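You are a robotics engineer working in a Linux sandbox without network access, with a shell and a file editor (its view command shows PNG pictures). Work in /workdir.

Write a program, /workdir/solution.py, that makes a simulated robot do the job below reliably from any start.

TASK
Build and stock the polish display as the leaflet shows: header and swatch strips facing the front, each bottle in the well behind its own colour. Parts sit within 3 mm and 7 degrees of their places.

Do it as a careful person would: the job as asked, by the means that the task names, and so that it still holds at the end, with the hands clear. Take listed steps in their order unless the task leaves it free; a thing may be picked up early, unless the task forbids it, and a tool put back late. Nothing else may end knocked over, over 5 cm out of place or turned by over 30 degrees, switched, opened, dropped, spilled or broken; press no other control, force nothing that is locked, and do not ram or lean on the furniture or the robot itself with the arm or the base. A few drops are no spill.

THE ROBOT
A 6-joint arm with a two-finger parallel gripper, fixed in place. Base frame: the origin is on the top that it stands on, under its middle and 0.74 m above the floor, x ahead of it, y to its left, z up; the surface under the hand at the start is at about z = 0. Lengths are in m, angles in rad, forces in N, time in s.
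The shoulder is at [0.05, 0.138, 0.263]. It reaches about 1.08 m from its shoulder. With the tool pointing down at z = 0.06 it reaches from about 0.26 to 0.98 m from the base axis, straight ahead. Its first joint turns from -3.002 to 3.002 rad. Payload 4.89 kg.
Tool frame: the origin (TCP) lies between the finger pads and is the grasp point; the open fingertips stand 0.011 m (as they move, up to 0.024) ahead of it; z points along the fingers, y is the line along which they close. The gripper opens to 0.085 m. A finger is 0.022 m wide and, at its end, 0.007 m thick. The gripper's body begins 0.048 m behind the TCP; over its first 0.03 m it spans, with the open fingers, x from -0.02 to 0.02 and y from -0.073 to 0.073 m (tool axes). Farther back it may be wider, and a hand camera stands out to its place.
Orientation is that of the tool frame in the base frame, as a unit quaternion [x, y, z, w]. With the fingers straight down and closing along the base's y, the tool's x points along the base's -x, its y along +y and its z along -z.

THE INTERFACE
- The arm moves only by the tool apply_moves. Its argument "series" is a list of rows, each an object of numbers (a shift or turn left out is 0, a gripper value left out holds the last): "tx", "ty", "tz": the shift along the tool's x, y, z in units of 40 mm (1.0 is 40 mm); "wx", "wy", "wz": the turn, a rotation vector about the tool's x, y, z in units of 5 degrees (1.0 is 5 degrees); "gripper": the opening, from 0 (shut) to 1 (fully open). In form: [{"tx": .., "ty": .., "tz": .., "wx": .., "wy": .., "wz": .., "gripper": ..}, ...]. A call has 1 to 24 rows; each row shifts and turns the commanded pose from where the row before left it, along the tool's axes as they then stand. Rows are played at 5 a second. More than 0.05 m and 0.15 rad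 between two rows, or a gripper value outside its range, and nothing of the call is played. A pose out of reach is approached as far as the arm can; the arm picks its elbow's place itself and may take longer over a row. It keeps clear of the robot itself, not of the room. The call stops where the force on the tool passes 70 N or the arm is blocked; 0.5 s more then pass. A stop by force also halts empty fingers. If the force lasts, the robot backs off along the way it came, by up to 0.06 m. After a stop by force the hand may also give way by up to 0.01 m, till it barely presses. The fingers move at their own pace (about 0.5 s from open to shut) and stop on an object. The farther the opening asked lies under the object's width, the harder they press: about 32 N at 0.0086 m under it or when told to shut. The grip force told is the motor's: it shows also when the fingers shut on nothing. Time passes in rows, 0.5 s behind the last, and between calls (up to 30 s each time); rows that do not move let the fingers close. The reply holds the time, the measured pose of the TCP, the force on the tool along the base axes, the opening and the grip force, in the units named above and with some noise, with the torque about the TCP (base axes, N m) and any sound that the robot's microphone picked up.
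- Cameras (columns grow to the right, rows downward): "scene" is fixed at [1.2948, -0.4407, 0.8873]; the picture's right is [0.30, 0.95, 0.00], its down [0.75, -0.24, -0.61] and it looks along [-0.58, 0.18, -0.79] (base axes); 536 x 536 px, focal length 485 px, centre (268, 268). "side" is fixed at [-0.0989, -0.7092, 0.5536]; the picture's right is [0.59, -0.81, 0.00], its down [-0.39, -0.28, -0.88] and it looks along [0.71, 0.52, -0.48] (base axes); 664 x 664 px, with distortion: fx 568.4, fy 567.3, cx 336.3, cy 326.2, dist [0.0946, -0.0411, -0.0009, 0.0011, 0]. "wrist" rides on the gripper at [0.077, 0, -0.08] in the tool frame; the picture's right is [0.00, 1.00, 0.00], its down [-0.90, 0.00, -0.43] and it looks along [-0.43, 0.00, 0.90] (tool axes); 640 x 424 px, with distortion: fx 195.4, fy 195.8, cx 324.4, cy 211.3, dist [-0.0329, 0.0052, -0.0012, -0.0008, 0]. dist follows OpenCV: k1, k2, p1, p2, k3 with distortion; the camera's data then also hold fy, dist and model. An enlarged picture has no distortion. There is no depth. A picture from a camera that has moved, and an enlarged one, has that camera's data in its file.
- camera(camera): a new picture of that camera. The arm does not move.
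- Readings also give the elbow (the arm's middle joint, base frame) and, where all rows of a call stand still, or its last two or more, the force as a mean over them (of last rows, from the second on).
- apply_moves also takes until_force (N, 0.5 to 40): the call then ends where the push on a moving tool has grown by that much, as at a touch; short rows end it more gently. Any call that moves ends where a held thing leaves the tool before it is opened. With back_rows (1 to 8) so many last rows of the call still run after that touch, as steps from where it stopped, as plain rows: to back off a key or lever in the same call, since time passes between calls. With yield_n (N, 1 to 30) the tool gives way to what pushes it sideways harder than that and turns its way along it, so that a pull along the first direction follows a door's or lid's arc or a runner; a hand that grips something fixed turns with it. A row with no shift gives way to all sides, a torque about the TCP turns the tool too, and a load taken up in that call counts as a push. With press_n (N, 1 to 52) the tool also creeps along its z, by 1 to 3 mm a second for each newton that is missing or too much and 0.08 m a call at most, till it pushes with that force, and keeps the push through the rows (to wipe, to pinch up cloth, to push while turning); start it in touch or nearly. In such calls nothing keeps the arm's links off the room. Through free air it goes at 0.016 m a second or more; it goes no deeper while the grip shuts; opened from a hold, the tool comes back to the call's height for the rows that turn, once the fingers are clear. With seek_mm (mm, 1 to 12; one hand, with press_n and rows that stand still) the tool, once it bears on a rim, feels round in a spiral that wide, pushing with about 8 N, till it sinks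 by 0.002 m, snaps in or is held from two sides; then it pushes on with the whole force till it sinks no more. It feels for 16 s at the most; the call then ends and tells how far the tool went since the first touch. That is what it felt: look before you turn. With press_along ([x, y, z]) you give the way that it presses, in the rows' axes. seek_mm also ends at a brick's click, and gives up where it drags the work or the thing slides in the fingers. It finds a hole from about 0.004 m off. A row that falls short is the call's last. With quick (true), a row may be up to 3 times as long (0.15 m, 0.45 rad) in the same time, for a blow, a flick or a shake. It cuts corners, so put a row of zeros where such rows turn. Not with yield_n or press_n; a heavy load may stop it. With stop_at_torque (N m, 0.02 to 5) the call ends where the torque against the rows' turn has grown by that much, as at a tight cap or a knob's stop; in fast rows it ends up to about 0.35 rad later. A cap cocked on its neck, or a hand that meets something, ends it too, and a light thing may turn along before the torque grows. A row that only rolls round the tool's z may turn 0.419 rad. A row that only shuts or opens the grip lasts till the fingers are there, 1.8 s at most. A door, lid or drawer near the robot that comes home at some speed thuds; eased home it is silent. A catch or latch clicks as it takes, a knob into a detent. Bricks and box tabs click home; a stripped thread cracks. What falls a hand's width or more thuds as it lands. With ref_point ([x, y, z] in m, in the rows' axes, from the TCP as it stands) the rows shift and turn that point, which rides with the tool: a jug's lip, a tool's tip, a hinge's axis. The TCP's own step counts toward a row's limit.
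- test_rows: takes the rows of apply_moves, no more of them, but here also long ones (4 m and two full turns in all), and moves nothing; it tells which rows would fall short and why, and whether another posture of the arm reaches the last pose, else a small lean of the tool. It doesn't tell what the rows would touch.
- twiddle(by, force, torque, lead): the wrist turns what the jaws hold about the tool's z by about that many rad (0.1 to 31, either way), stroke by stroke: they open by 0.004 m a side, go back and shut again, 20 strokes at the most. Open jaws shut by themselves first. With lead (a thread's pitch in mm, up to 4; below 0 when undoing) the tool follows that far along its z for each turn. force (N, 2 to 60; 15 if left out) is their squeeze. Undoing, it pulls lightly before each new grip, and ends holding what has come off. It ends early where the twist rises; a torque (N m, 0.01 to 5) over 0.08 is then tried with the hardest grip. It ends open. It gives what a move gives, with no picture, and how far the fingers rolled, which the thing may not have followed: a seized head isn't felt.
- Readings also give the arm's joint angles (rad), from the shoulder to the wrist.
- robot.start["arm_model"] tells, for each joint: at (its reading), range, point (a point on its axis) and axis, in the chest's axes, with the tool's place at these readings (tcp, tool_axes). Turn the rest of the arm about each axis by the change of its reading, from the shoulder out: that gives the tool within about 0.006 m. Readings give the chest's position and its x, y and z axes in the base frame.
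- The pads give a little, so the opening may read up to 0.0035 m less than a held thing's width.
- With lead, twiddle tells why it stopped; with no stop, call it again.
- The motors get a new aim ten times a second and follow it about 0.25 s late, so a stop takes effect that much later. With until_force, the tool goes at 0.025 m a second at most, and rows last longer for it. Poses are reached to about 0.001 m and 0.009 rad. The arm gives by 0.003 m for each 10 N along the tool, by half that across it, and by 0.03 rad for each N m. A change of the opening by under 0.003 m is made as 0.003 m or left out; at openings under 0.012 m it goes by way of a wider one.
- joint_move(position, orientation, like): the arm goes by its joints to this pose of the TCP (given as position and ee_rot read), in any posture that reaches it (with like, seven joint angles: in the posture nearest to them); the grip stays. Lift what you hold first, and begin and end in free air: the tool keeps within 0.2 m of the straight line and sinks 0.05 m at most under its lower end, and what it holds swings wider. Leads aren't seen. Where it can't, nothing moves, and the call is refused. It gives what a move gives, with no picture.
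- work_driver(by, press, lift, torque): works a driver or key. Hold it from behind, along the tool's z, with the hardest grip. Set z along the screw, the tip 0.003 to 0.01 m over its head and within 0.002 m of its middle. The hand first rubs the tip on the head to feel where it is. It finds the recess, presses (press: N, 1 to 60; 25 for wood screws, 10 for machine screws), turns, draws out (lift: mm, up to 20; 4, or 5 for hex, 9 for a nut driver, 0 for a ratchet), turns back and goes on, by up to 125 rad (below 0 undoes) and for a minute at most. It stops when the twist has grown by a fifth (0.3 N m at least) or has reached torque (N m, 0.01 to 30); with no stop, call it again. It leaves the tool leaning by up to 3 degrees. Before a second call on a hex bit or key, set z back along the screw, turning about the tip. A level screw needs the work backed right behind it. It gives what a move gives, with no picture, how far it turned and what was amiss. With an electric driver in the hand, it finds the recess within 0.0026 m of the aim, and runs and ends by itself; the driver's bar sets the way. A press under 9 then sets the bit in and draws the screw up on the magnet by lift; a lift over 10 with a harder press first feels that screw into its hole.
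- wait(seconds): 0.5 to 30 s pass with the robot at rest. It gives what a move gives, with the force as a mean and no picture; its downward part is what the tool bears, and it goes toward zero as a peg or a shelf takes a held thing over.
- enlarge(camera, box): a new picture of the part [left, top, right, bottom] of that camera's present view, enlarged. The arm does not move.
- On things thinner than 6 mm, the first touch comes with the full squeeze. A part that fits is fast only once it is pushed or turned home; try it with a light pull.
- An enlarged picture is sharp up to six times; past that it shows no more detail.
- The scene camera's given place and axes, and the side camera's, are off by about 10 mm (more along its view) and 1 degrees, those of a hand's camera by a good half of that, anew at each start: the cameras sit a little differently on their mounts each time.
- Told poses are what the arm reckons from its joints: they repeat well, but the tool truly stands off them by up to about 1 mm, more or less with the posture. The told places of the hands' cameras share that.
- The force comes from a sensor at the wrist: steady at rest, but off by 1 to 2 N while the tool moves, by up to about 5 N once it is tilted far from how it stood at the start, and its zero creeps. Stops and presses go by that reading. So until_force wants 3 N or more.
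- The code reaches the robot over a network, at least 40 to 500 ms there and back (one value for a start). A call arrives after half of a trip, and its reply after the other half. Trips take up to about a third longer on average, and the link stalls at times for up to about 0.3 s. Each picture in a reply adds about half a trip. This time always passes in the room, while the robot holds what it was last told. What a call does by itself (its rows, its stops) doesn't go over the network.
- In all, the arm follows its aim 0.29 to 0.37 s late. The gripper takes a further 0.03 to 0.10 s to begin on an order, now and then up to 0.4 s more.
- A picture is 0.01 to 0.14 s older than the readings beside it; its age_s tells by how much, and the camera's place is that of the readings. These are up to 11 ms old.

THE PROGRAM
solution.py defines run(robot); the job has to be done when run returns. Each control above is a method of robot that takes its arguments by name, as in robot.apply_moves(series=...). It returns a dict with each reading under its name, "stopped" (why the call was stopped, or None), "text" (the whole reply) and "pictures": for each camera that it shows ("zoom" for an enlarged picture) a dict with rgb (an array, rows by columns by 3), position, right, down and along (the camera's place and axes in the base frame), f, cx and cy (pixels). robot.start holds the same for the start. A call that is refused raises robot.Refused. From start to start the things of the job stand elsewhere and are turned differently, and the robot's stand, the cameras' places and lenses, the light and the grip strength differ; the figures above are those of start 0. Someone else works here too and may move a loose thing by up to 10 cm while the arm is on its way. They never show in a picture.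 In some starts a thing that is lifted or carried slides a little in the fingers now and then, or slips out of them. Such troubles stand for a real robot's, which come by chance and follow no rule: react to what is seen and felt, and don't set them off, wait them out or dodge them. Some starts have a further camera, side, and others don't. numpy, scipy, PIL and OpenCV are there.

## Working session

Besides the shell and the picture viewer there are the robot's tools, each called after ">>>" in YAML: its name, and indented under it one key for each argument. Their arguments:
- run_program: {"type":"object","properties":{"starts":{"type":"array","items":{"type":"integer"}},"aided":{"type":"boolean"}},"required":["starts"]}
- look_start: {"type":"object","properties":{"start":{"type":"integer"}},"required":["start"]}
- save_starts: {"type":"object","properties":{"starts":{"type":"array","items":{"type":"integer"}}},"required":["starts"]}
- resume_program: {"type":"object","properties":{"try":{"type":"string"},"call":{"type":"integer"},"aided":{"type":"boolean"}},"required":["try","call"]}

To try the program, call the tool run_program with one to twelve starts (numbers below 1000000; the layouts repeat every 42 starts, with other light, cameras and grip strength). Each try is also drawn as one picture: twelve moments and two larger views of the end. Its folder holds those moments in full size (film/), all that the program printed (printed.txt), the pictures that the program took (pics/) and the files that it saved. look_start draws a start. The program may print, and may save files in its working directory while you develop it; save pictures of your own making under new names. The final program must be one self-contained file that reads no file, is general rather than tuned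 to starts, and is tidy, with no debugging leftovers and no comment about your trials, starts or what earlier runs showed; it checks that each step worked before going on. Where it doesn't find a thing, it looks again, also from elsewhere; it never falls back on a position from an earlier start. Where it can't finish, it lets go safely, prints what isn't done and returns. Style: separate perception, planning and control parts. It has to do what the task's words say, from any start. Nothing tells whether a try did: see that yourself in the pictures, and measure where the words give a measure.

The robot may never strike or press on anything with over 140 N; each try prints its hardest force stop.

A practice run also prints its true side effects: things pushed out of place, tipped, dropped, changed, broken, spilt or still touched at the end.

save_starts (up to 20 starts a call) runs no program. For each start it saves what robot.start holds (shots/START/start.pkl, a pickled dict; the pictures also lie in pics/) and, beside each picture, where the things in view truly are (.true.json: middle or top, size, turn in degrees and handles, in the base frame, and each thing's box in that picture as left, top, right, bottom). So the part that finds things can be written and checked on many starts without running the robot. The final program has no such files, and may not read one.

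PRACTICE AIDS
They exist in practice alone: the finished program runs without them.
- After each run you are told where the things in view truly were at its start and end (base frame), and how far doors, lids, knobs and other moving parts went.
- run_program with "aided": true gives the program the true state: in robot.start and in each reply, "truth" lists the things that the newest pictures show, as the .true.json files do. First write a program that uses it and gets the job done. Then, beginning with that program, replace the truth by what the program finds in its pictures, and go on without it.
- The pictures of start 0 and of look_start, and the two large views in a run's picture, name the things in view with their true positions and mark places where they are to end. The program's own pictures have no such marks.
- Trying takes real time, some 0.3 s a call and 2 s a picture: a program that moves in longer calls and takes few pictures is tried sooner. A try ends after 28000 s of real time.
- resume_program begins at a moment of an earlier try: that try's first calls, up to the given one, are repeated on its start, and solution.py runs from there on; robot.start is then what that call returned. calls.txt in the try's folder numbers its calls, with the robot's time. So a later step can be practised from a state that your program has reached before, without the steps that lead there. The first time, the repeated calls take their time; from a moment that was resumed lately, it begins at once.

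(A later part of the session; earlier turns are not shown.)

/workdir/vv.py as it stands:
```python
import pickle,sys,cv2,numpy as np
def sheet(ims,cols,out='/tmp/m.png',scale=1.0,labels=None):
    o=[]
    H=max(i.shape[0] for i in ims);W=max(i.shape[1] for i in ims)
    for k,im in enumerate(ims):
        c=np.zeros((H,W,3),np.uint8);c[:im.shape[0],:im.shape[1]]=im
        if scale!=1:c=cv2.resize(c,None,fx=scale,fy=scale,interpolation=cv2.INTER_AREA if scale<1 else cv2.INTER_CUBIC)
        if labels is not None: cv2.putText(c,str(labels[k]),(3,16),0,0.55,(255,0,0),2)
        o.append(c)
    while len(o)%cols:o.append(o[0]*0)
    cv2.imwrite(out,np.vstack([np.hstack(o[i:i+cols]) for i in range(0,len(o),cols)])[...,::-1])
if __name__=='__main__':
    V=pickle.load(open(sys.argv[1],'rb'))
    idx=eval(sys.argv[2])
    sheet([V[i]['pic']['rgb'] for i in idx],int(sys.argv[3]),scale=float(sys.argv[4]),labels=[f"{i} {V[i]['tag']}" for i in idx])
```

```bash
cd /workdir && cat src/50_plan.py src/60_arm.py
```

```text
# ----------------------------------------------------------------------------
# Planning: reach, clearance and routes
# ----------------------------------------------------------------------------
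SHOULDER = np.array([0.06, 0.0, 0.263])
UPPER_ARM, FOREARM, WRIST_OFFSET, WRIST_LINK, HAND_LENGTH = 0.425, 0.392, 0.134, 0.1, 0.242
JOINT_RANGES = np.radians([(-165, 165), (-90, 108), (15, 155), (-60, 265), (25, 155), (-172, 172)])


def tool_pose(xyz, heading, tilt=0.0, roll=0.0):
    """Fingers down with the camera on the side of the heading; tilt swings the fingers that way."""
    return pose(xyz, heading, -tilt, 180) @ pose(roll=roll)


def heading_of(T):
    return np.degrees(np.arctan2(T[0, 1], -T[1, 1]))


def posture(T):
    """Joint angles for a tool pose, and points along the forearm and the wrist."""
    outer = T[:3, 3] - HAND_LENGTH * T[:3, 2]
    x, y, _ = outer - SHOULDER
    q1 = np.arctan2(y, x) - np.arcsin(min(1.0, WRIST_OFFSET / np.hypot(x, y)))
    ahead, left = np.array([np.cos(q1), np.sin(q1), 0]), np.array([-np.sin(q1), np.cos(q1), 0])
    link = unit(np.cross(T[:3, 2], left))
    inner = outer - WRIST_LINK * link
    out, up = (inner - SHOULDER) @ ahead, inner[2] - SHOULDER[2]
    q3 = np.arccos(np.clip((out ** 2 + up ** 2 - UPPER_ARM ** 2 - FOREARM ** 2) / (2 * UPPER_ARM * FOREARM), -1, 1))
    q2 = np.arctan2(out, up) - np.arctan2(FOREARM * np.sin(q3), UPPER_ARM + FOREARM * np.cos(q3))
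    q4, q5 = q2 + q3 + np.arctan2(link[2], link @ ahead), np.arccos(T[:3, 2] @ left)
    elbow = SHOULDER + UPPER_ARM * (np.sin(q2) * ahead + np.cos(q2) * Z)
    spine = np.vstack([np.linspace(elbow, inner - WRIST_OFFSET * left, 6), inner, outer])
    return np.array([q1, q2, q3, q4, q5, np.arctan2(link @ T[:3, 1], -link @ T[:3, 0])]), spine


def in_reach(T):
    q, spine = posture(T)
    clear_of_shoulder = np.hypot(*(spine[-1] - SHOULDER)[:2]) > 0.24
    return clear_of_shoulder and ((JOINT_RANGES[:, 0] < q) & (q < JOINT_RANGES[:, 1])).all()


def leg(A, B, step=0.045, turn_step=0.135):
    """Poses from A to B, eased at both ends; the wrist turns the way that its range allows."""
    change = np.degrees(posture(B)[0] - posture(A)[0])
    turn = wrap(heading_of(B) - heading_of(A))
    if abs(change[5]) > 90:
        turn += 360 * round((change[0] - change[5] - turn) / 360)
    rest = rotvec((pose(yaw=turn) @ A)[:3, :3].T @ B[:3, :3])
    length = max(apart(A, B)[0] / step, (np.radians(abs(turn)) + np.linalg.norm(rest)) / turn_step)
    k = np.arange(int(np.ceil(length)) + 2)
    pace = np.minimum(3, np.minimum(k + 1, len(k) - k))
    return [frame((pose(yaw=s * turn) @ A @ twist([0, 0, 0, *(s * rest)]))[:3, :3],
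                  A[:3, 3] + s * (B - A)[:3, 3]) for s in np.cumsum(pace) / pace.sum()]


def skin(boxes, step=0.007):
    """Points spread over the faces of boxes."""
    points = []
    for low, high in boxes:
        grid = np.stack(np.meshgrid(*(np.linspace(a, b, 2 + int((b - a) / step)) for a, b in zip(low, high))), -1)
        points.append(grid[((grid == low) | (grid == high)).any(-1)])
    return np.vstack(points)


def distance_to(points, T, boxes):
    beyond = np.abs(apply(inv(T), points)[:, None] - boxes.mean(1)) - (boxes[:, 1] - boxes[:, 0]) / 2
    return (np.linalg.norm(np.maximum(beyond, 0), axis=2) + np.minimum(beyond.max(2), 0)).min(1)


def clearance(T, points, solids):
    """How far the arm, and the points that ride on its tool, stay from the solids (5 cm at most)."""
    points, spine, least = apply(T, points), posture(T)[1], 0.05
    low, high = points.min(0) - least, points.max(0) + least
    for place, boxes in solids:
        least = min(least, distance_to(spine, place, boxes).min() - 0.065)
        hull = apply(place, corners(np.array([boxes[:, 0].min(0), boxes[:, 1].max(0)])))
        if (hull.min(0) < high).all() and (hull.max(0) > low).all():
            near = ((points > hull.min(0) - 0.05) & (points < hull.max(0) + 0.05)).all(1)
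            least = min(least, distance_to(points[near], place, boxes).min(initial=1.0))
    return least


def routes(start, goal, points, solids):
    """Ways from start to goal that keep clear, lowest first: up, across and down."""
    ends = [min(0.012, clearance(T, points, solids) - 0.002) for T in (start, goal)]
    span = goal[:3, 3] - start[:3, 3]

    def clear(poses, margin, floor=-1.0):
        return all(in_reach(T) and apply(T, points)[:, 2].min() > floor
                   and clearance(T, points, solids) > margin for T in poses)

    floor = min(0.05, *(apply(T, points)[:, 2].min() - 0.002 for T in (start, goal)))
    if clear(leg(start, goal, 0.02), 0.015 if np.linalg.norm(span) > 0.05 else min(ends), floor):
        yield leg(start, goal)
    lowest = min(start[2, 3], goal[2, 3])
    for height, ramp, (swing_a, swing_b) in product(lowest + np.arange(0.02, 0.42, 0.025), (0, 0.3),
                                                    ((0, 0), (0, 1), (1, 0))):
        first = shifted(start, ramp * span * [1, 1, 0] + Z * max(0, height - start[2, 3]))
        last = raised(goal, max(0, height - goal[2, 3]))
        stops = [first, last]
        if swing_a or swing_b:
            stops.insert(1, frame((first if swing_a else last)[:3, :3], (first + last)[:3, 3] / 2))
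        if (all(in_reach(T) for T in stops)
                and all(clear(leg(A, B, 0.02), 0.018, 0.05) for A, B in zip(stops, stops[1:]))
                and clear(leg(start, first, 0.02), ends[0]) and clear(leg(last, goal, 0.02), ends[1])):
            stops = [start, *stops, goal]
            yield [T for A, B in zip(stops, stops[1:]) if max(apart(A, B)) > 1e-4 for T in leg(A, B)]

# ----------------------------------------------------------------------------
# Control: the arm, the gripper and the cameras
# ----------------------------------------------------------------------------
class Arm:
    """Follows lists of tool poses and keeps the latest readings."""

    def __init__(self, robot):
        self.robot = robot
        self.read(robot.start)
        self.aim = self.pose

    def read(self, reply):
        self.reply = reply
        self.pose = frame(Rotation.from_quat(reply["ee_rot"]).as_matrix(), reply["position"])
        self.gap, self.force = reply["finger_gap"], np.array(reply["ft_force"])

    @staticmethod
    def rows(start, poses):
        units = np.repeat([0.04, np.radians(5)], 3)
        return [dict(zip(("tx", "ty", "tz", "wx", "wy", "wz"), (as_twist(inv(A) @ B) / units).tolist()))
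                for A, B in zip([start, *poses], poses)]

    def can_follow(self, poses):
        """The robot's own word on whether it reaches these poses in turn."""
        picked = poses[::-int(np.ceil(len(poses) / 24))][::-1]
        try:
            return "fall short" not in self.robot.test_rows(series=self.rows(self.aim, picked))["text"]
        except self.robot.Refused:
            return False

    def follow(self, poses, gap=None, **guard):
        """Goes through the poses, one a row. False if something stopped it."""
        for k in range(0, len(poses), 24):
            series = self.rows(self.aim, poses[k:k + 24])
            if gap is not None:
                series[0]["gripper"] = gap / 0.085
            self.read(self.robot.apply_moves(series=series, **guard))
            if self.reply["stopped"]:
                self.aim = self.pose
                return False
            self.aim = poses[k:k + 24][-1]
        return True

    def settle(self):
        """Lets the arm come to rest in free air, and drops any drift of the aim from the readings."""
        self.read(self.robot.wait(seconds=0.5))
        distance, angle = apart(self.aim, self.pose)
        if distance > 0.001 or angle > 0.5:
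            self.aim = self.pose

    def go(self, goal, **guard):
        return self.follow(leg(self.aim, goal), **guard)

    def feel(self, goal, force, step):
        """Creeps to the goal. False if the push grew by the force before that."""
        count = int(np.ceil(apart(self.aim, goal)[0] / step)) or 1
        line = np.linspace(self.aim[:3, 3], goal[:3, 3], count + 1)[1:]
        return self.follow([frame(goal[:3, :3], xyz) for xyz in line], until_force=force)

    def grip(self, gap):
        self.follow([self.aim], gap)


class Eyes:
    """Takes pictures of given points."""

    def __init__(self, robot, arm):
        self.robot, self.arm = robot, arm
        self.cameras = {name: Camera(name, picture) for name, picture in robot.start["pictures"].items()}
        self.wrist = self.cameras["wrist"]
        self.mount = inv(arm.pose) @ self.wrist.told

    def look(self, points, name="wrist"):
        """A list with a picture of the points, empty if the camera does not face them."""
        camera, hand = self.cameras[name], hand_boxes(self.arm.gap)
        on_hand = camera is self.wrist
        told = self.arm.pose @ self.mount if on_hand else camera.told
        window = camera.window(told, points)
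        if window is None:
            return []
        picture = self.robot.enlarge(camera=name, box=window)["pictures"]["zoom"]
        picture = dict(picture, position=told[:3, 3])
        return [View(camera, picture, [(self.arm.pose, hand[:-1] if on_hand else hand)])]
```

```bash
cd /workdir && cat src/70_job.py; cat aided.py
```

```text
# ----------------------------------------------------------------------------
# The job
# ----------------------------------------------------------------------------
class Setback(Exception):
    """A step did not work."""


class Kind:
    """How a sort of part is handled.

    width and opening: its size across the fingers, and their gap round it;
    spots: where the fingertips may go (x, z); tilt: the favoured tilt of the hand;
    entry: how far it slides from the first touch to its seat. All in mm and degrees.
    """

    def __init__(self, shape, width, opening, spots, tilt, entry):
        self.shape, self.tilt, self.spots = shape, tilt, np.array(spots) / 1000
        self.width, self.opening, self.entry = width / 1000, opening / 1000, entry / 1000


KINDS = {
    "base": Kind(BASE, 0, 0, [], 0, 0),
    "side": Kind(SIDE, 8, 22, [(16, 72), (18, 78)], 5, 14),
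    "tier": Kind(TIER, 53, 64, [(0, 1.5), (-20, 1.5), (20, 1.5)], 0, 12),
    "strip": Kind(STRIP, 4, 18, [(0, 13)], 10, 8),
    "bottle": Kind(BOTTLE, 16.5, 32, [(0, 48)], 10, 10),
    "header": Kind(HEADER, 4, 20, [(0, 98)], 25, 34),
}
ROWS = [pose((0, -0.066, 0.006)), pose((0, -0.010, 0.0552)), pose((0, 0.046, 0.090))]


class Part:
    def __init__(self, name, kind, T):
        self.name, self.kind, self.pose = name, KINDS[kind], T
        self.shape = self.kind.shape
        self.fitted = False

    def extent(self, margin=0.008):
        return apply(self.pose, corners(self.shape.bounds + [[-margin], [margin]]))


def grasp_pose(kind, spot, heading, tilt):
    """The tool's pose in the part's frame that puts the lowest corner of the fingertips at the spot."""
    tips = tool_pose((spot[0], 0, spot[1] + 0.011 * np.sin(np.radians(abs(tilt)))), heading, tilt)
    return tips @ pose((0, 0, -finger_tip(kind.width)))


class Job:
    def __init__(self, robot):
        self.arm = Arm(robot)
        self.eyes = Eyes(robot, self.arm)
        self.parts, self.base, self.held, self.hold = [], None, None, None

    def solids(self, *without):
        return [(p.pose, p.shape.boxes) for p in self.parts if p is not self.held and p not in without]

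    def travel(self, goal, gap=None):
        points = skin(hand_boxes(max(self.arm.gap, gap or 0)), 0.012)
        if self.held:
            points = np.vstack([points, apply(self.hold, skin(self.held.shape.boxes, 0.012))])
        for _, path in zip(range(12), routes(self.arm.aim, goal, points, self.solids())):
            if self.arm.can_follow(path):
                if not self.arm.follow(path, gap):
                    raise Setback("the move was stopped: " + self.arm.reply["stopped"])
                return self.arm.settle()
        raise Setback("no clear way")

    def stand(self, eye, target, headings=range(0, 360, 20), roll=0):
        """Puts the wrist camera at the eye, with the target in the part of its view that the fingers leave free."""
        sight, options = np.subtract(target, eye), []
        for heading in headings:
            tilt = np.degrees(np.arctan2(sight @ pose(yaw=heading)[:3, 0], -sight[2])) + 7
            T = tool_pose(eye, heading, tilt, roll) @ pose(-self.eyes.mount[:3, 3])
            if in_reach(T):
                turn = np.degrees(posture(T)[0][5] - posture(self.arm.aim)[0][5])
                options.append((abs(tilt) + 0.1 * abs(turn), T))
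        for _, T in sorted(options, key=lambda option: option[0])[:4]:
            try:
                self.travel(T)
                return True
            except Setback:
                continue
        return False

    def calibrate(self):
        centre, views = apply(self.base.pose, (0, 0, 0.02)), []
        outward = np.degrees(np.arctan2(centre[1], centre[0] - SHOULDER[0])) + 20
        for turn, back, height, roll in ((0, -0.05, 0.39, 0), (0, 0.08, 0.23, 0), (90, -0.07, 0.25, 18),
                                         (180, 0.08, 0.24, 0), (180, -0.06, 0.39, 0)):
            eye = apply(pose(centre, outward + turn), (-back, 0, height))
            if self.stand(eye, centre, [outward + turn], roll):
                views += self.eyes.look(self.base.extent())
                if height > 0.3:
                    TAG("leaflet")
                    for y in (-0.25, 0.25):
                        self.eyes.look(apply(self.base.pose, corners(box((-250, 250), (y * 1000 - 130, y * 1000 + 130), (0, 100)))))
                    TAG("base")
        self.base_views = views
        self.refine_camera((0.012, 0.008, 0.005, 0.003, 0.0015, 0.001, 0.001))

    def refine_camera(self, reaches=(0.002, 0.001, 0.001)):
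        self.base.pose, support = fit(self.base_views, BASE, self.base.pose, spread(20, (0.15, 0.15, 5)),
                                      reaches=reaches, camera_doubt=spread(8, 1))
        log("calibrated", ps(self.base.pose), support, as_twist(self.eyes.wrist.error) * np.repeat([1e3, 57.3], 3))

    def scan(self, centre, radius, across, height=0.4):
        views = []
        circle = np.c_[ring(0, 0, radius)[:, :2], np.zeros(20)] + [*centre[:2], 0.03]
        for side in (-1, 1):
            eye = np.array([*centre[:2], height]) + side * 0.38 * height * across
            inward = unit((SHOULDER - eye) * [1, 1, 0]) * np.sign(np.hypot(*(eye - SHOULDER)[:2]) - 0.55)
            for pull in (0, 0.06, 0.12, 0.18):
                if self.stand(eye + pull * inward, circle.mean(0)):
                    TAG("zone")
                    views += self.eyes.look(circle)
                    TAG("base")
                    self.base_views += self.eyes.look(self.base.extent())
                    break
        return views

    def locate_held(self, views):
        pads, T = self.arm.pose @ pose((0, 0, finger_tip(self.arm.gap) - 0.012)), self.arm.pose @ self.hold
        blockers = [(p.pose, p.shape.cores) for p in self.parts if p is not self.held]
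        for span, tolerance in ((1.0, 0.002), (0.3, 0.001)):
            shifts, turns = span * np.arange(-0.012, 0.0121, 0.002), span * np.arange(-8, 8.1, 1.0)
            changes = grid(shifts, 0, shifts, 0, turns, 0)
            poses = pads @ changes @ inv(pads) @ T
            cost = np.linalg.norm(changes[:, :3, 3], axis=1) + 0.05 * np.abs(changes[:, 0, 2])
            T = poses[np.argmax(edge_share(views, self.held.shape, poses, tolerance, 400, blockers) - 2 * cost)]
        T, support = fit(views, self.held.shape, T, spread((2, 1, 2), (0.25, 1.5, 0.7)), blockers, (0.0015, 0.001))
        return T, support

    def choose_grasp(self, part, place):
        kind, options = part.kind, []
        round_part = part.shape is BOTTLE
        solids, hand = self.solids(part), skin(hand_boxes(kind.opening))
        for (k, spot), heading, tilt in product(enumerate(kind.spots), (0,) if round_part else (0, 180), range(-10, 46, 5)):
            G = grasp_pose(kind, spot, heading, tilt)
            for spin in range(0, 360, 15) if round_part else (0,):
                start = pose(part.pose[:3, 3], spin) if round_part else part.pose
                if in_reach(start @ G) and in_reach(raised(start @ G, 0.07)):
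                    q = posture(start @ G)[0]
                    strain = 40 * max(0, q[2] - 2.35) + (abs(q[5]) * 2 if round_part else 0)
                    options.append((abs(tilt - kind.tilt) + 12 * k + strain, G, start))
        options.sort(key=lambda option: option[0])
        for margin in (0.006, 0.002, -0.003):
            for _, G, start in options:
                goals = [place @ pose(yaw=spin) for spin in ((-90, 90) if round_part else (0,))]
                goals = [goal for goal in goals if in_reach(goal @ G) and in_reach(raised(goal @ G, 0.07))
                         and clearance(goal @ G, hand, solids) > margin]
                if (goals and clearance(start @ G, hand, solids) > margin
                        and self.arm.can_follow(leg(self.arm.aim, raised(start @ G, 0.2)) + [start @ G] * 1)):
                    part.pose = start
                    return G, inv(place) @ max(goals, key=lambda goal: round(clearance(goal @ G, hand, solids), 2))
        raise Setback("no way to take it")

    def pick(self, part, G):
        kind, arm = part.kind, self.arm
        above = part.shape.bounds[1, 2] - apply(G, Z * finger_tip(kind.width))[2] + 0.025
        self.travel(raised(part.pose @ G, above), kind.opening)
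        TAG("pick")
        views = self.eyes.look(part.extent())
        before = part.pose
        part.pose, support = fit(views, part.shape, part.pose, spread((5, 5, 0.3), (0.3, 0.1, 3)), self.solids(part))
        log("pick", part.name, ps(part.pose), ps(inv(before) @ part.pose), round(support, 2), "tilt", ps(G))
        arm.go(raised(part.pose @ G, above - 0.02))
        if not arm.feel(part.pose @ G, 8, 0.005):
            raise Setback("touched something on the way down")
        arm.settle()
        miss = as_twist(inv(part.pose @ G) @ arm.pose)
        arm.grip(0)
        log("  gripped", arm.gap, arm.reply["grasp_force"], arm.force, miss * np.repeat([1e3, 57.3], 3))
        self.hold = inv(G @ twist(miss * [1, 0, 1, 0, 1, 0]))
        self.held = part
        if not arm.follow(leg(arm.aim, raised(arm.aim, 0.03), 0.015)):
            raise Setback("lift stopped: " + arm.reply["stopped"])
        arm.settle()
        log("  lifted", arm.gap, arm.force, arm.reply["ft_torque"])
        TAG("lifted")
        self.check_hold(self.eyes.look(self.held_extent()))

    def held_extent(self):
        self.held.pose = self.arm.pose @ self.hold
        return self.held.extent()

    def check_hold(self, views):
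        TAG("fixed")
        for name in self.eyes.cameras:
            if name != "wrist":
                self.eyes.look(np.vstack([self.held_extent(), self.held_extent() - Z * 0.04]), name)
        TAG("")
        T, support = self.locate_held(views)
        log("  in hand", ps(inv(self.arm.pose @ self.hold) @ T), round(support, 2))
        self.hold = inv(self.arm.pose) @ T
        truth_log(self, self.held, T)

    def display(self):
        members = [p for p in self.parts if p.fitted]
        edges = [moved_edges(inv(self.base.pose) @ p.pose, p.shape.edges) for p in members]
        return Shape(edges, BASE.boxes), members

    def locate_display(self, views):
        shape, members = self.display()
        blockers = [(p.pose, p.shape.cores) for p in self.parts if p is not self.held]
        if self.held:
            blockers.append((self.arm.pose @ self.hold, self.held.shape.boxes))
        T, support = fit(views, shape, self.base.pose, spread((5, 5, 0.2), (0.05, 0.05, 3)), blockers)
        log("  display", ps(inv(self.base.pose) @ T), round(support, 2))
        motion = T @ inv(self.base.pose)
        for p in members:
            p.pose = motion @ p.pose

    def put(self, part, place):
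        kind, arm = part.kind, self.arm
        goal = lambda: self.base.pose @ place @ inv(self.hold)
        self.travel(raised(goal(), kind.entry + 0.02))
        def measure():
            TAG("display")
            self.locate_display(self.eyes.look(self.base.extent()))
            TAG("hover")
            self.check_hold(self.eyes.look(self.held_extent()))
        measure()
        EXPERIMENT(self, part, place, goal, measure)
        for attempt, (dx, dy) in enumerate([(0, 0), (1, 0), (-1, 0), (0, 1), (0, -1)]):
            seat = shifted(goal(), (self.base.pose @ place)[:3, :3] @ [dx * 0.001, dy * 0.001, 0])
            arm.go(raised(seat, kind.entry + 0.004))
            arm.settle()
            log("  over", ps(inv(self.base.pose @ place) @ arm.pose @ self.hold), arm.force, arm.reply["ft_torque"])
            reached = arm.feel(raised(seat, -0.004), 12, 0.002)
            rest = inv(self.base.pose @ place) @ arm.pose @ self.hold
            log("  down", reached, ps(rest), arm.force, arm.reply["ft_torque"], arm.reply["stopped"])
            if rest[2, 3] < 0.004:
                break
            arm.go(raised(arm.aim, 0.005))
        arm.grip(kind.opening)
        part.pose, part.fitted, self.held = self.base.pose @ place, True, None
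        arm.follow(leg(arm.aim, raised(arm.aim, 0.05), 0.025))
        arm.settle()
        TAG("seated")
        views = self.eyes.look(part.extent())
        T, support = fit(views, part.shape, part.pose, spread((2, 2, 0.5), (1, 0.3, 1)), self.solids(part))
        log("  seated", ps(inv(part.pose) @ T), round(support, 2))
        truth_log(self, part, part.pose)

    def install(self, part, place):
        G, spin = self.choose_grasp(part, self.base.pose @ place)
        self.pick(part, G)
        self.put(part, place @ spin)
import time,pickle
np.set_printoptions(precision=2,suppress=True,linewidth=170)
STATE={'tag':''}
def TAG(t):STATE['tag']=t
def ps(T):
    e=Rotation.from_matrix(T[:3,:3]).as_euler('ZYX',degrees=True)
    return '(%.1f %.1f %.1f | %.1f %.1f %.1f)'%(*(T[:3,3]*1000),*e)
def log(*a): print('%5.0f #%d'%(STATE['job'].arm.reply['time_s'],len(STATE['pics'])),*[round(x,4) if isinstance(x,float) else x for x in a],flush=True,file=STATE['out'])
def truth_log(job,part,T):
    tr=STATE.get('truth')
    if not tr: return
    c=apply(T,part.shape.bounds.mean(0));size=sorted(part.shape.bounds[1]-part.shape.bounds[0])
    same=[t for t in tr if np.allclose(sorted(t['size']),size,atol=0.002)]
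    if same:
        t=min(same,key=lambda t:np.linalg.norm(t['centre']-c))
        log('    truth',t['name'],(t['centre']-c)@T[:3,:3]*1000,'yaw %.1f'%wrap(t['yaw']-yaw_of(T)),'tilt',t['tilt'])
def spy(robot):
    STATE['pics']=[]
    enlarge=robot.enlarge
    def look(**kw):
        r=enlarge(**kw);j=STATE['job']
        if 'truth' in r: STATE['truth']=r['truth'] if isinstance(r['truth'],list) else r['truth']['things']
        STATE['pics'].append(dict(tag=STATE['tag'],camera=kw['camera'],tool=j.arm.pose,gap=j.arm.gap,held=j.held and j.held.name,hold=j.hold,error=j.eyes.wrist.error,parts=[(p.name,p.pose,p.fitted) for p in j.parts],truth=STATE.get('truth'),pic={k:v for k,v in r['pictures']['zoom'].items() if k!='rgb'}))
        if kw['camera']=='wrist':STATE['pics'][-1]['pic']['position']=(j.arm.pose@j.eyes.mount)[:3,3]
        return r
    robot.enlarge=look
def run(robot):
    STATE['out']=open('log.txt','w');STATE['done']=set()
    spy(robot)
    job=STATE['job']=Job(robot)
    tr=robot.start['truth'];tr=tr if isinstance(tr,list) else tr['things']
    P=lambda t:pose((*t['centre'][:2],t['foot_top_z'][0]),t['yaw'])
    get=lambda w:[P(t) for t in tr if w in t['name'].split()]
    job.base=Part('base','base',get('base')[0]);job.base.fitted=True
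    sides=[Part('side','side',T) for T in sorted(get('side'),key=lambda T:np.hypot(*T[:2,3]))]
    tiers=[Part('tier','tier',T) for T in sorted(get('tier'),key=lambda T:np.hypot(*T[:2,3]))]
    header=Part('header','header',get('header')[0])
    c,s=get('cream')[0],get('silver')[0]
    strips=[Part('cream','strip',c),Part('silver','strip',s),Part('gold','strip',frame(c[:3,:3],(c+s)[:3,3]/2))]
    B={n:get(n)[0] for n in 'red pink orange yellow purple blue teal green'.split()}
    u=(B['green']-B['teal'])[:3,3];v=(B['teal']-B['yellow'])[:3,3]
    B.update(white=shifted(B['yellow'],-v),nude=shifted(B['red'],u),brown=shifted(B['blue'],u),black=shifted(B['green'],u))
    bottles=[Part(n,'bottle',B[n]) for n in 'red pink orange yellow purple blue teal green white nude brown black'.split()]
    job.parts=[job.base,*sides,*tiers,header,*strips,*bottles]
    try:
        job.arm.go(raised(job.arm.aim,0.36-job.arm.aim[2,3]))
        TAG('base');job.calibrate()
        W=job.base.pose if abs(wrap(yaw_of(job.base.pose)-yaw_of(c)))<90 else job.base.pose@pose(yaw=180)
        s=np.sign((W[:3,3]-SHOULDER)@W[:3,0])
        for x,y in((-0.33,-0.1),(0,-0.15),(0.32,-0.1)): job.scan(apply(W,(s*x,y,0)),0.25,W[:3,1])
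        job.refine_camera()
        TAG('scenecal')
        for n in job.eyes.cameras:
            if n!='wrist':
                for g in([job.base],sides+tiers+[header],bottles): job.eyes.look(np.vstack([p.extent(0.04) for p in g]),n)
        xs=sorted((-0.112,0.112),key=lambda x:np.linalg.norm(apply(job.base.pose,(x,0,0))-sides[0].pose[:3,3]))
        for p,x in zip(sides,xs): job.install(p,pose((x,0.028,0.006),90))
        for p,T in zip(tiers,ROWS[1:]): job.install(p,T)
        for p,T in zip(strips,ROWS): job.install(p,T@pose((0,-0.019,0.006)))
        for k,p in enumerate(bottles): job.install(p,ROWS[k//4]@pose((WELLS_X[k%4]/1000,0.007,0.004)))
        job.install(header,pose((0,0.084,0.086)))
    except Setback as e:
        log('SETBACK',e,job.arm.reply['text'])
    finally:
        pickle.dump(STATE['pics'],open('log.pkl','wb'));STATE['out'].close()

def EXPERIMENT(job,part,place,goal,measure):
    arm,kind=job.arm,part.kind
    if id(kind) in STATE['done']: return
    STATE['done'].add(id(kind))
    for mode,(dx,dy) in [('plain',(0,0)),('plain',(0,1.3)),('yield',(0,1.3)),('plain',(1.5,0)),('yield',(1.5,0)),('seek',(0,2.5))]:
        seat=shifted(goal(),(job.base.pose@place)[:3,:3]@[dx*.001,dy*.001,0])
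        arm.go(raised(seat,kind.entry+0.004));arm.settle()
        over=ps(inv(job.base.pose@place)@arm.pose@job.hold);t=arm.reply['time_s']
        n=int((kind.entry+0.008)/0.002)
        line=[raised(seat,z) for z in np.linspace(kind.entry+0.004,-0.004,n+1)[1:]]
        try:
            if mode=='plain': arm.follow(line,until_force=14)
            elif mode=='yield': arm.follow(line,until_force=14,yield_n=2)
            else:
                arm.follow(line,until_force=4)
                arm.follow([arm.aim]*3,press_n=10,seek_mm=4,press_along=(-arm.aim[2,:3]).tolist())
        except arm.robot.Refused as e: log('refused',e)
        log('  EXP',mode,dx,dy,over,'->',ps(inv(job.base.pose@place)@arm.pose@job.hold),arm.force,arm.reply['ft_torque'],'%.1fs'%(arm.reply['time_s']-t),(arm.reply['stopped'] or '')[:60] if mode!='seek' else arm.reply['text'][:400].replace('\n',' | '))
        arm.aim=arm.pose
        arm.go(raised(arm.aim,0.004+kind.entry));arm.go(raised(goal(),kind.entry+0.02));arm.settle()
        measure()
```

```bash
cd /workdir && cat dev.py build.py crop.py; ls runs runs/014_start8
```

```text
import pickle,time,json,glob,os,sys
sys.path.insert(0,'/workdir')
from build import source
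exec(compile(source(),'/tmp/all.py','exec'));open('/tmp/all.py','w').write(source())
from vv import sheet
np.set_printoptions(precision=2,suppress=True,linewidth=170)
def overlay(view,items,scale=1.5,gamma=0.8,blockers=()):
    im=cv2.resize((255*(view.rgb/255.)**gamma).astype(np.uint8),None,fx=scale,fy=scale,interpolation=cv2.INTER_CUBIC)
    for shape,T in items:
        E=shape.edges[visible(view,shape,T,blockers)]
        for p in view.project(apply(T,E[:,:3])):cv2.circle(im,tuple(((p+.5)*scale*16-8).astype(int).tolist()),12,(0,255,0),-1,cv2.LINE_AA,4)
    return im
def ps(T):
    e=Rotation.from_matrix(T[:3,:3]).as_euler('ZYX',degrees=True)
    return '(%.1f %.1f %.1f | %.2f %.2f %.2f)'%(*(T[:3,3]*1000),*e)
def stpose(st):return frame(Rotation.from_quat(st['ee_rot']).as_matrix(),st['position'])
SH=dict(base=BASE,side=SIDE,tier=TIER,header=HEADER,cream=STRIP,silver=STRIP,gold=STRIP,strip=STRIP)
def shape_of(n):return SH.get(n.split()[-1],SH.get(n.split()[0],BOTTLE))
class Run:
    def __init__(s,name):
        s.dir=glob.glob(f'/workdir/runs/{name}*')[0];s.log=pickle.load(open(s.dir+'/log.pkl','rb'))
        s.files=sorted(glob.glob(s.dir+'/pics/*zoom*.png'),key=lambda f:int(os.path.basename(f).split('_')[0]))
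        s.cams={}
        for f in glob.glob(s.dir+'/pics/000_*.png'):
            n=f.split('_')[-1][:-4];j=json.load(open(f[:-4]+'.json'));j['rgb']=cv2.imread(f)[...,::-1];s.cams[n]=Camera(n,j)
        s.cams['wrist'].error=s.log[-1]['error']
    def view(s,k):
        "k counts from 1"
        L=s.log[k-1];h=hand_boxes(L['gap'])
        return View(s.cams[L['camera']],dict(L['pic'],rgb=cv2.imread(s.files[k-1])[...,::-1].copy()),[(L['tool'],h[:-1] if L['camera']=='wrist' else h)])
def crop(view,items,pts,scale=4,gamma=0.8,blockers=()):
    uv=view.project(pts);lo=np.clip(uv.min(0),0,view.size).astype(int);hi=np.clip(uv.max(0),0,view.size).astype(int)
    return overlay(view,items,scale,gamma,blockers)[lo[1]*scale:hi[1]*scale,lo[0]*scale:hi[0]*scale]
def strip_of(ims,out='/tmp/m.png'):
    H=max(i.shape[0] for i in ims)
    cv2.imwrite(out,np.hstack([np.pad(i,((0,H-i.shape[0]),(0,6),(0,0))) for i in ims])[...,::-1])
import glob,sys
def source(dev=(),upto='99'):
    fs=[f for f in sorted(glob.glob('/workdir/src/*.py')) if f.split('/')[-1][:2]<=upto]
    return '\n'.join(open(f).read() for f in fs+list(dev))
if __name__=='__main__':
    open('/workdir/solution.py','w').write(source(sys.argv[1:]))
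import pickle,numpy as np,cv2,os,json,glob
def truth(i):
    T={}
    for f in glob.glob(f'shots/{i}/pics/*.true.json'):
        for t in json.load(open(f))['things']:
            T[(t['name'],tuple(t['centre']))]=t
    return list(T.values())
def proj(p,P):
    d=np.asarray(P)-p['position']
    z=d@p['along']
    return np.stack([p['cx']+p['f']*(d@p['right'])/z,p['cy']+p['f']*(d@p['down'])/z],-1)
if __name__=='__main__':
  ims=[]
  rows=[]
  for i in range(42):
    if not os.path.exists(f'shots/{i}'): continue
    s=pickle.load(open(f'shots/{i}/start.pkl','rb'))
    T=truth(i)
    b=[t for t in T if t['name']=='display base'][0]
    c=np.array(b['centre'])
    p=s['pictures']['scene']
    xs=np.arange(-0.55,0.55,0.0022)+c[0]; ys=c[1]+0.35-np.arange(0,0.7,0.0022)
    X,Y=np.meshgrid(xs,ys)
    uv=proj(p,np.stack([X,Y,0*X+0.02],-1)).astype(np.float32)
    im=cv2.remap(p['rgb'],uv[...,0],uv[...,1],cv2.INTER_CUBIC)
    cv2.putText(im,str(i),(5,25),0,0.9,(255,0,0),2)
    ims.append(im)
    print(i,len(T),[ (t['name'].split()[0 if 'display' not in t['name'] else 1],t['centre'][:2],t['yaw']) for t in T if 'bottle' not in t['name']])
  ims.append(ims[0]*0)
  for k in range(2):
    o=np.vstack([np.hstack(ims[k*20+r*4:k*20+r*4+4]) for r in range(5)])
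    cv2.imwrite(f'/tmp/m{k}.png',o[...,::-1])
runs:
003_start0
005_start9
006_start0
007_start0
008_start0
009_start0
010_start0
010_start17
010_start28
010_start33
010_start9
011_start0
012_start11
013_start0
014_start21
014_start29
014_start8

runs/014_start8:
calls.txt
film
film.png
log.pkl
log.txt
pics
printed.txt
solution.py
```

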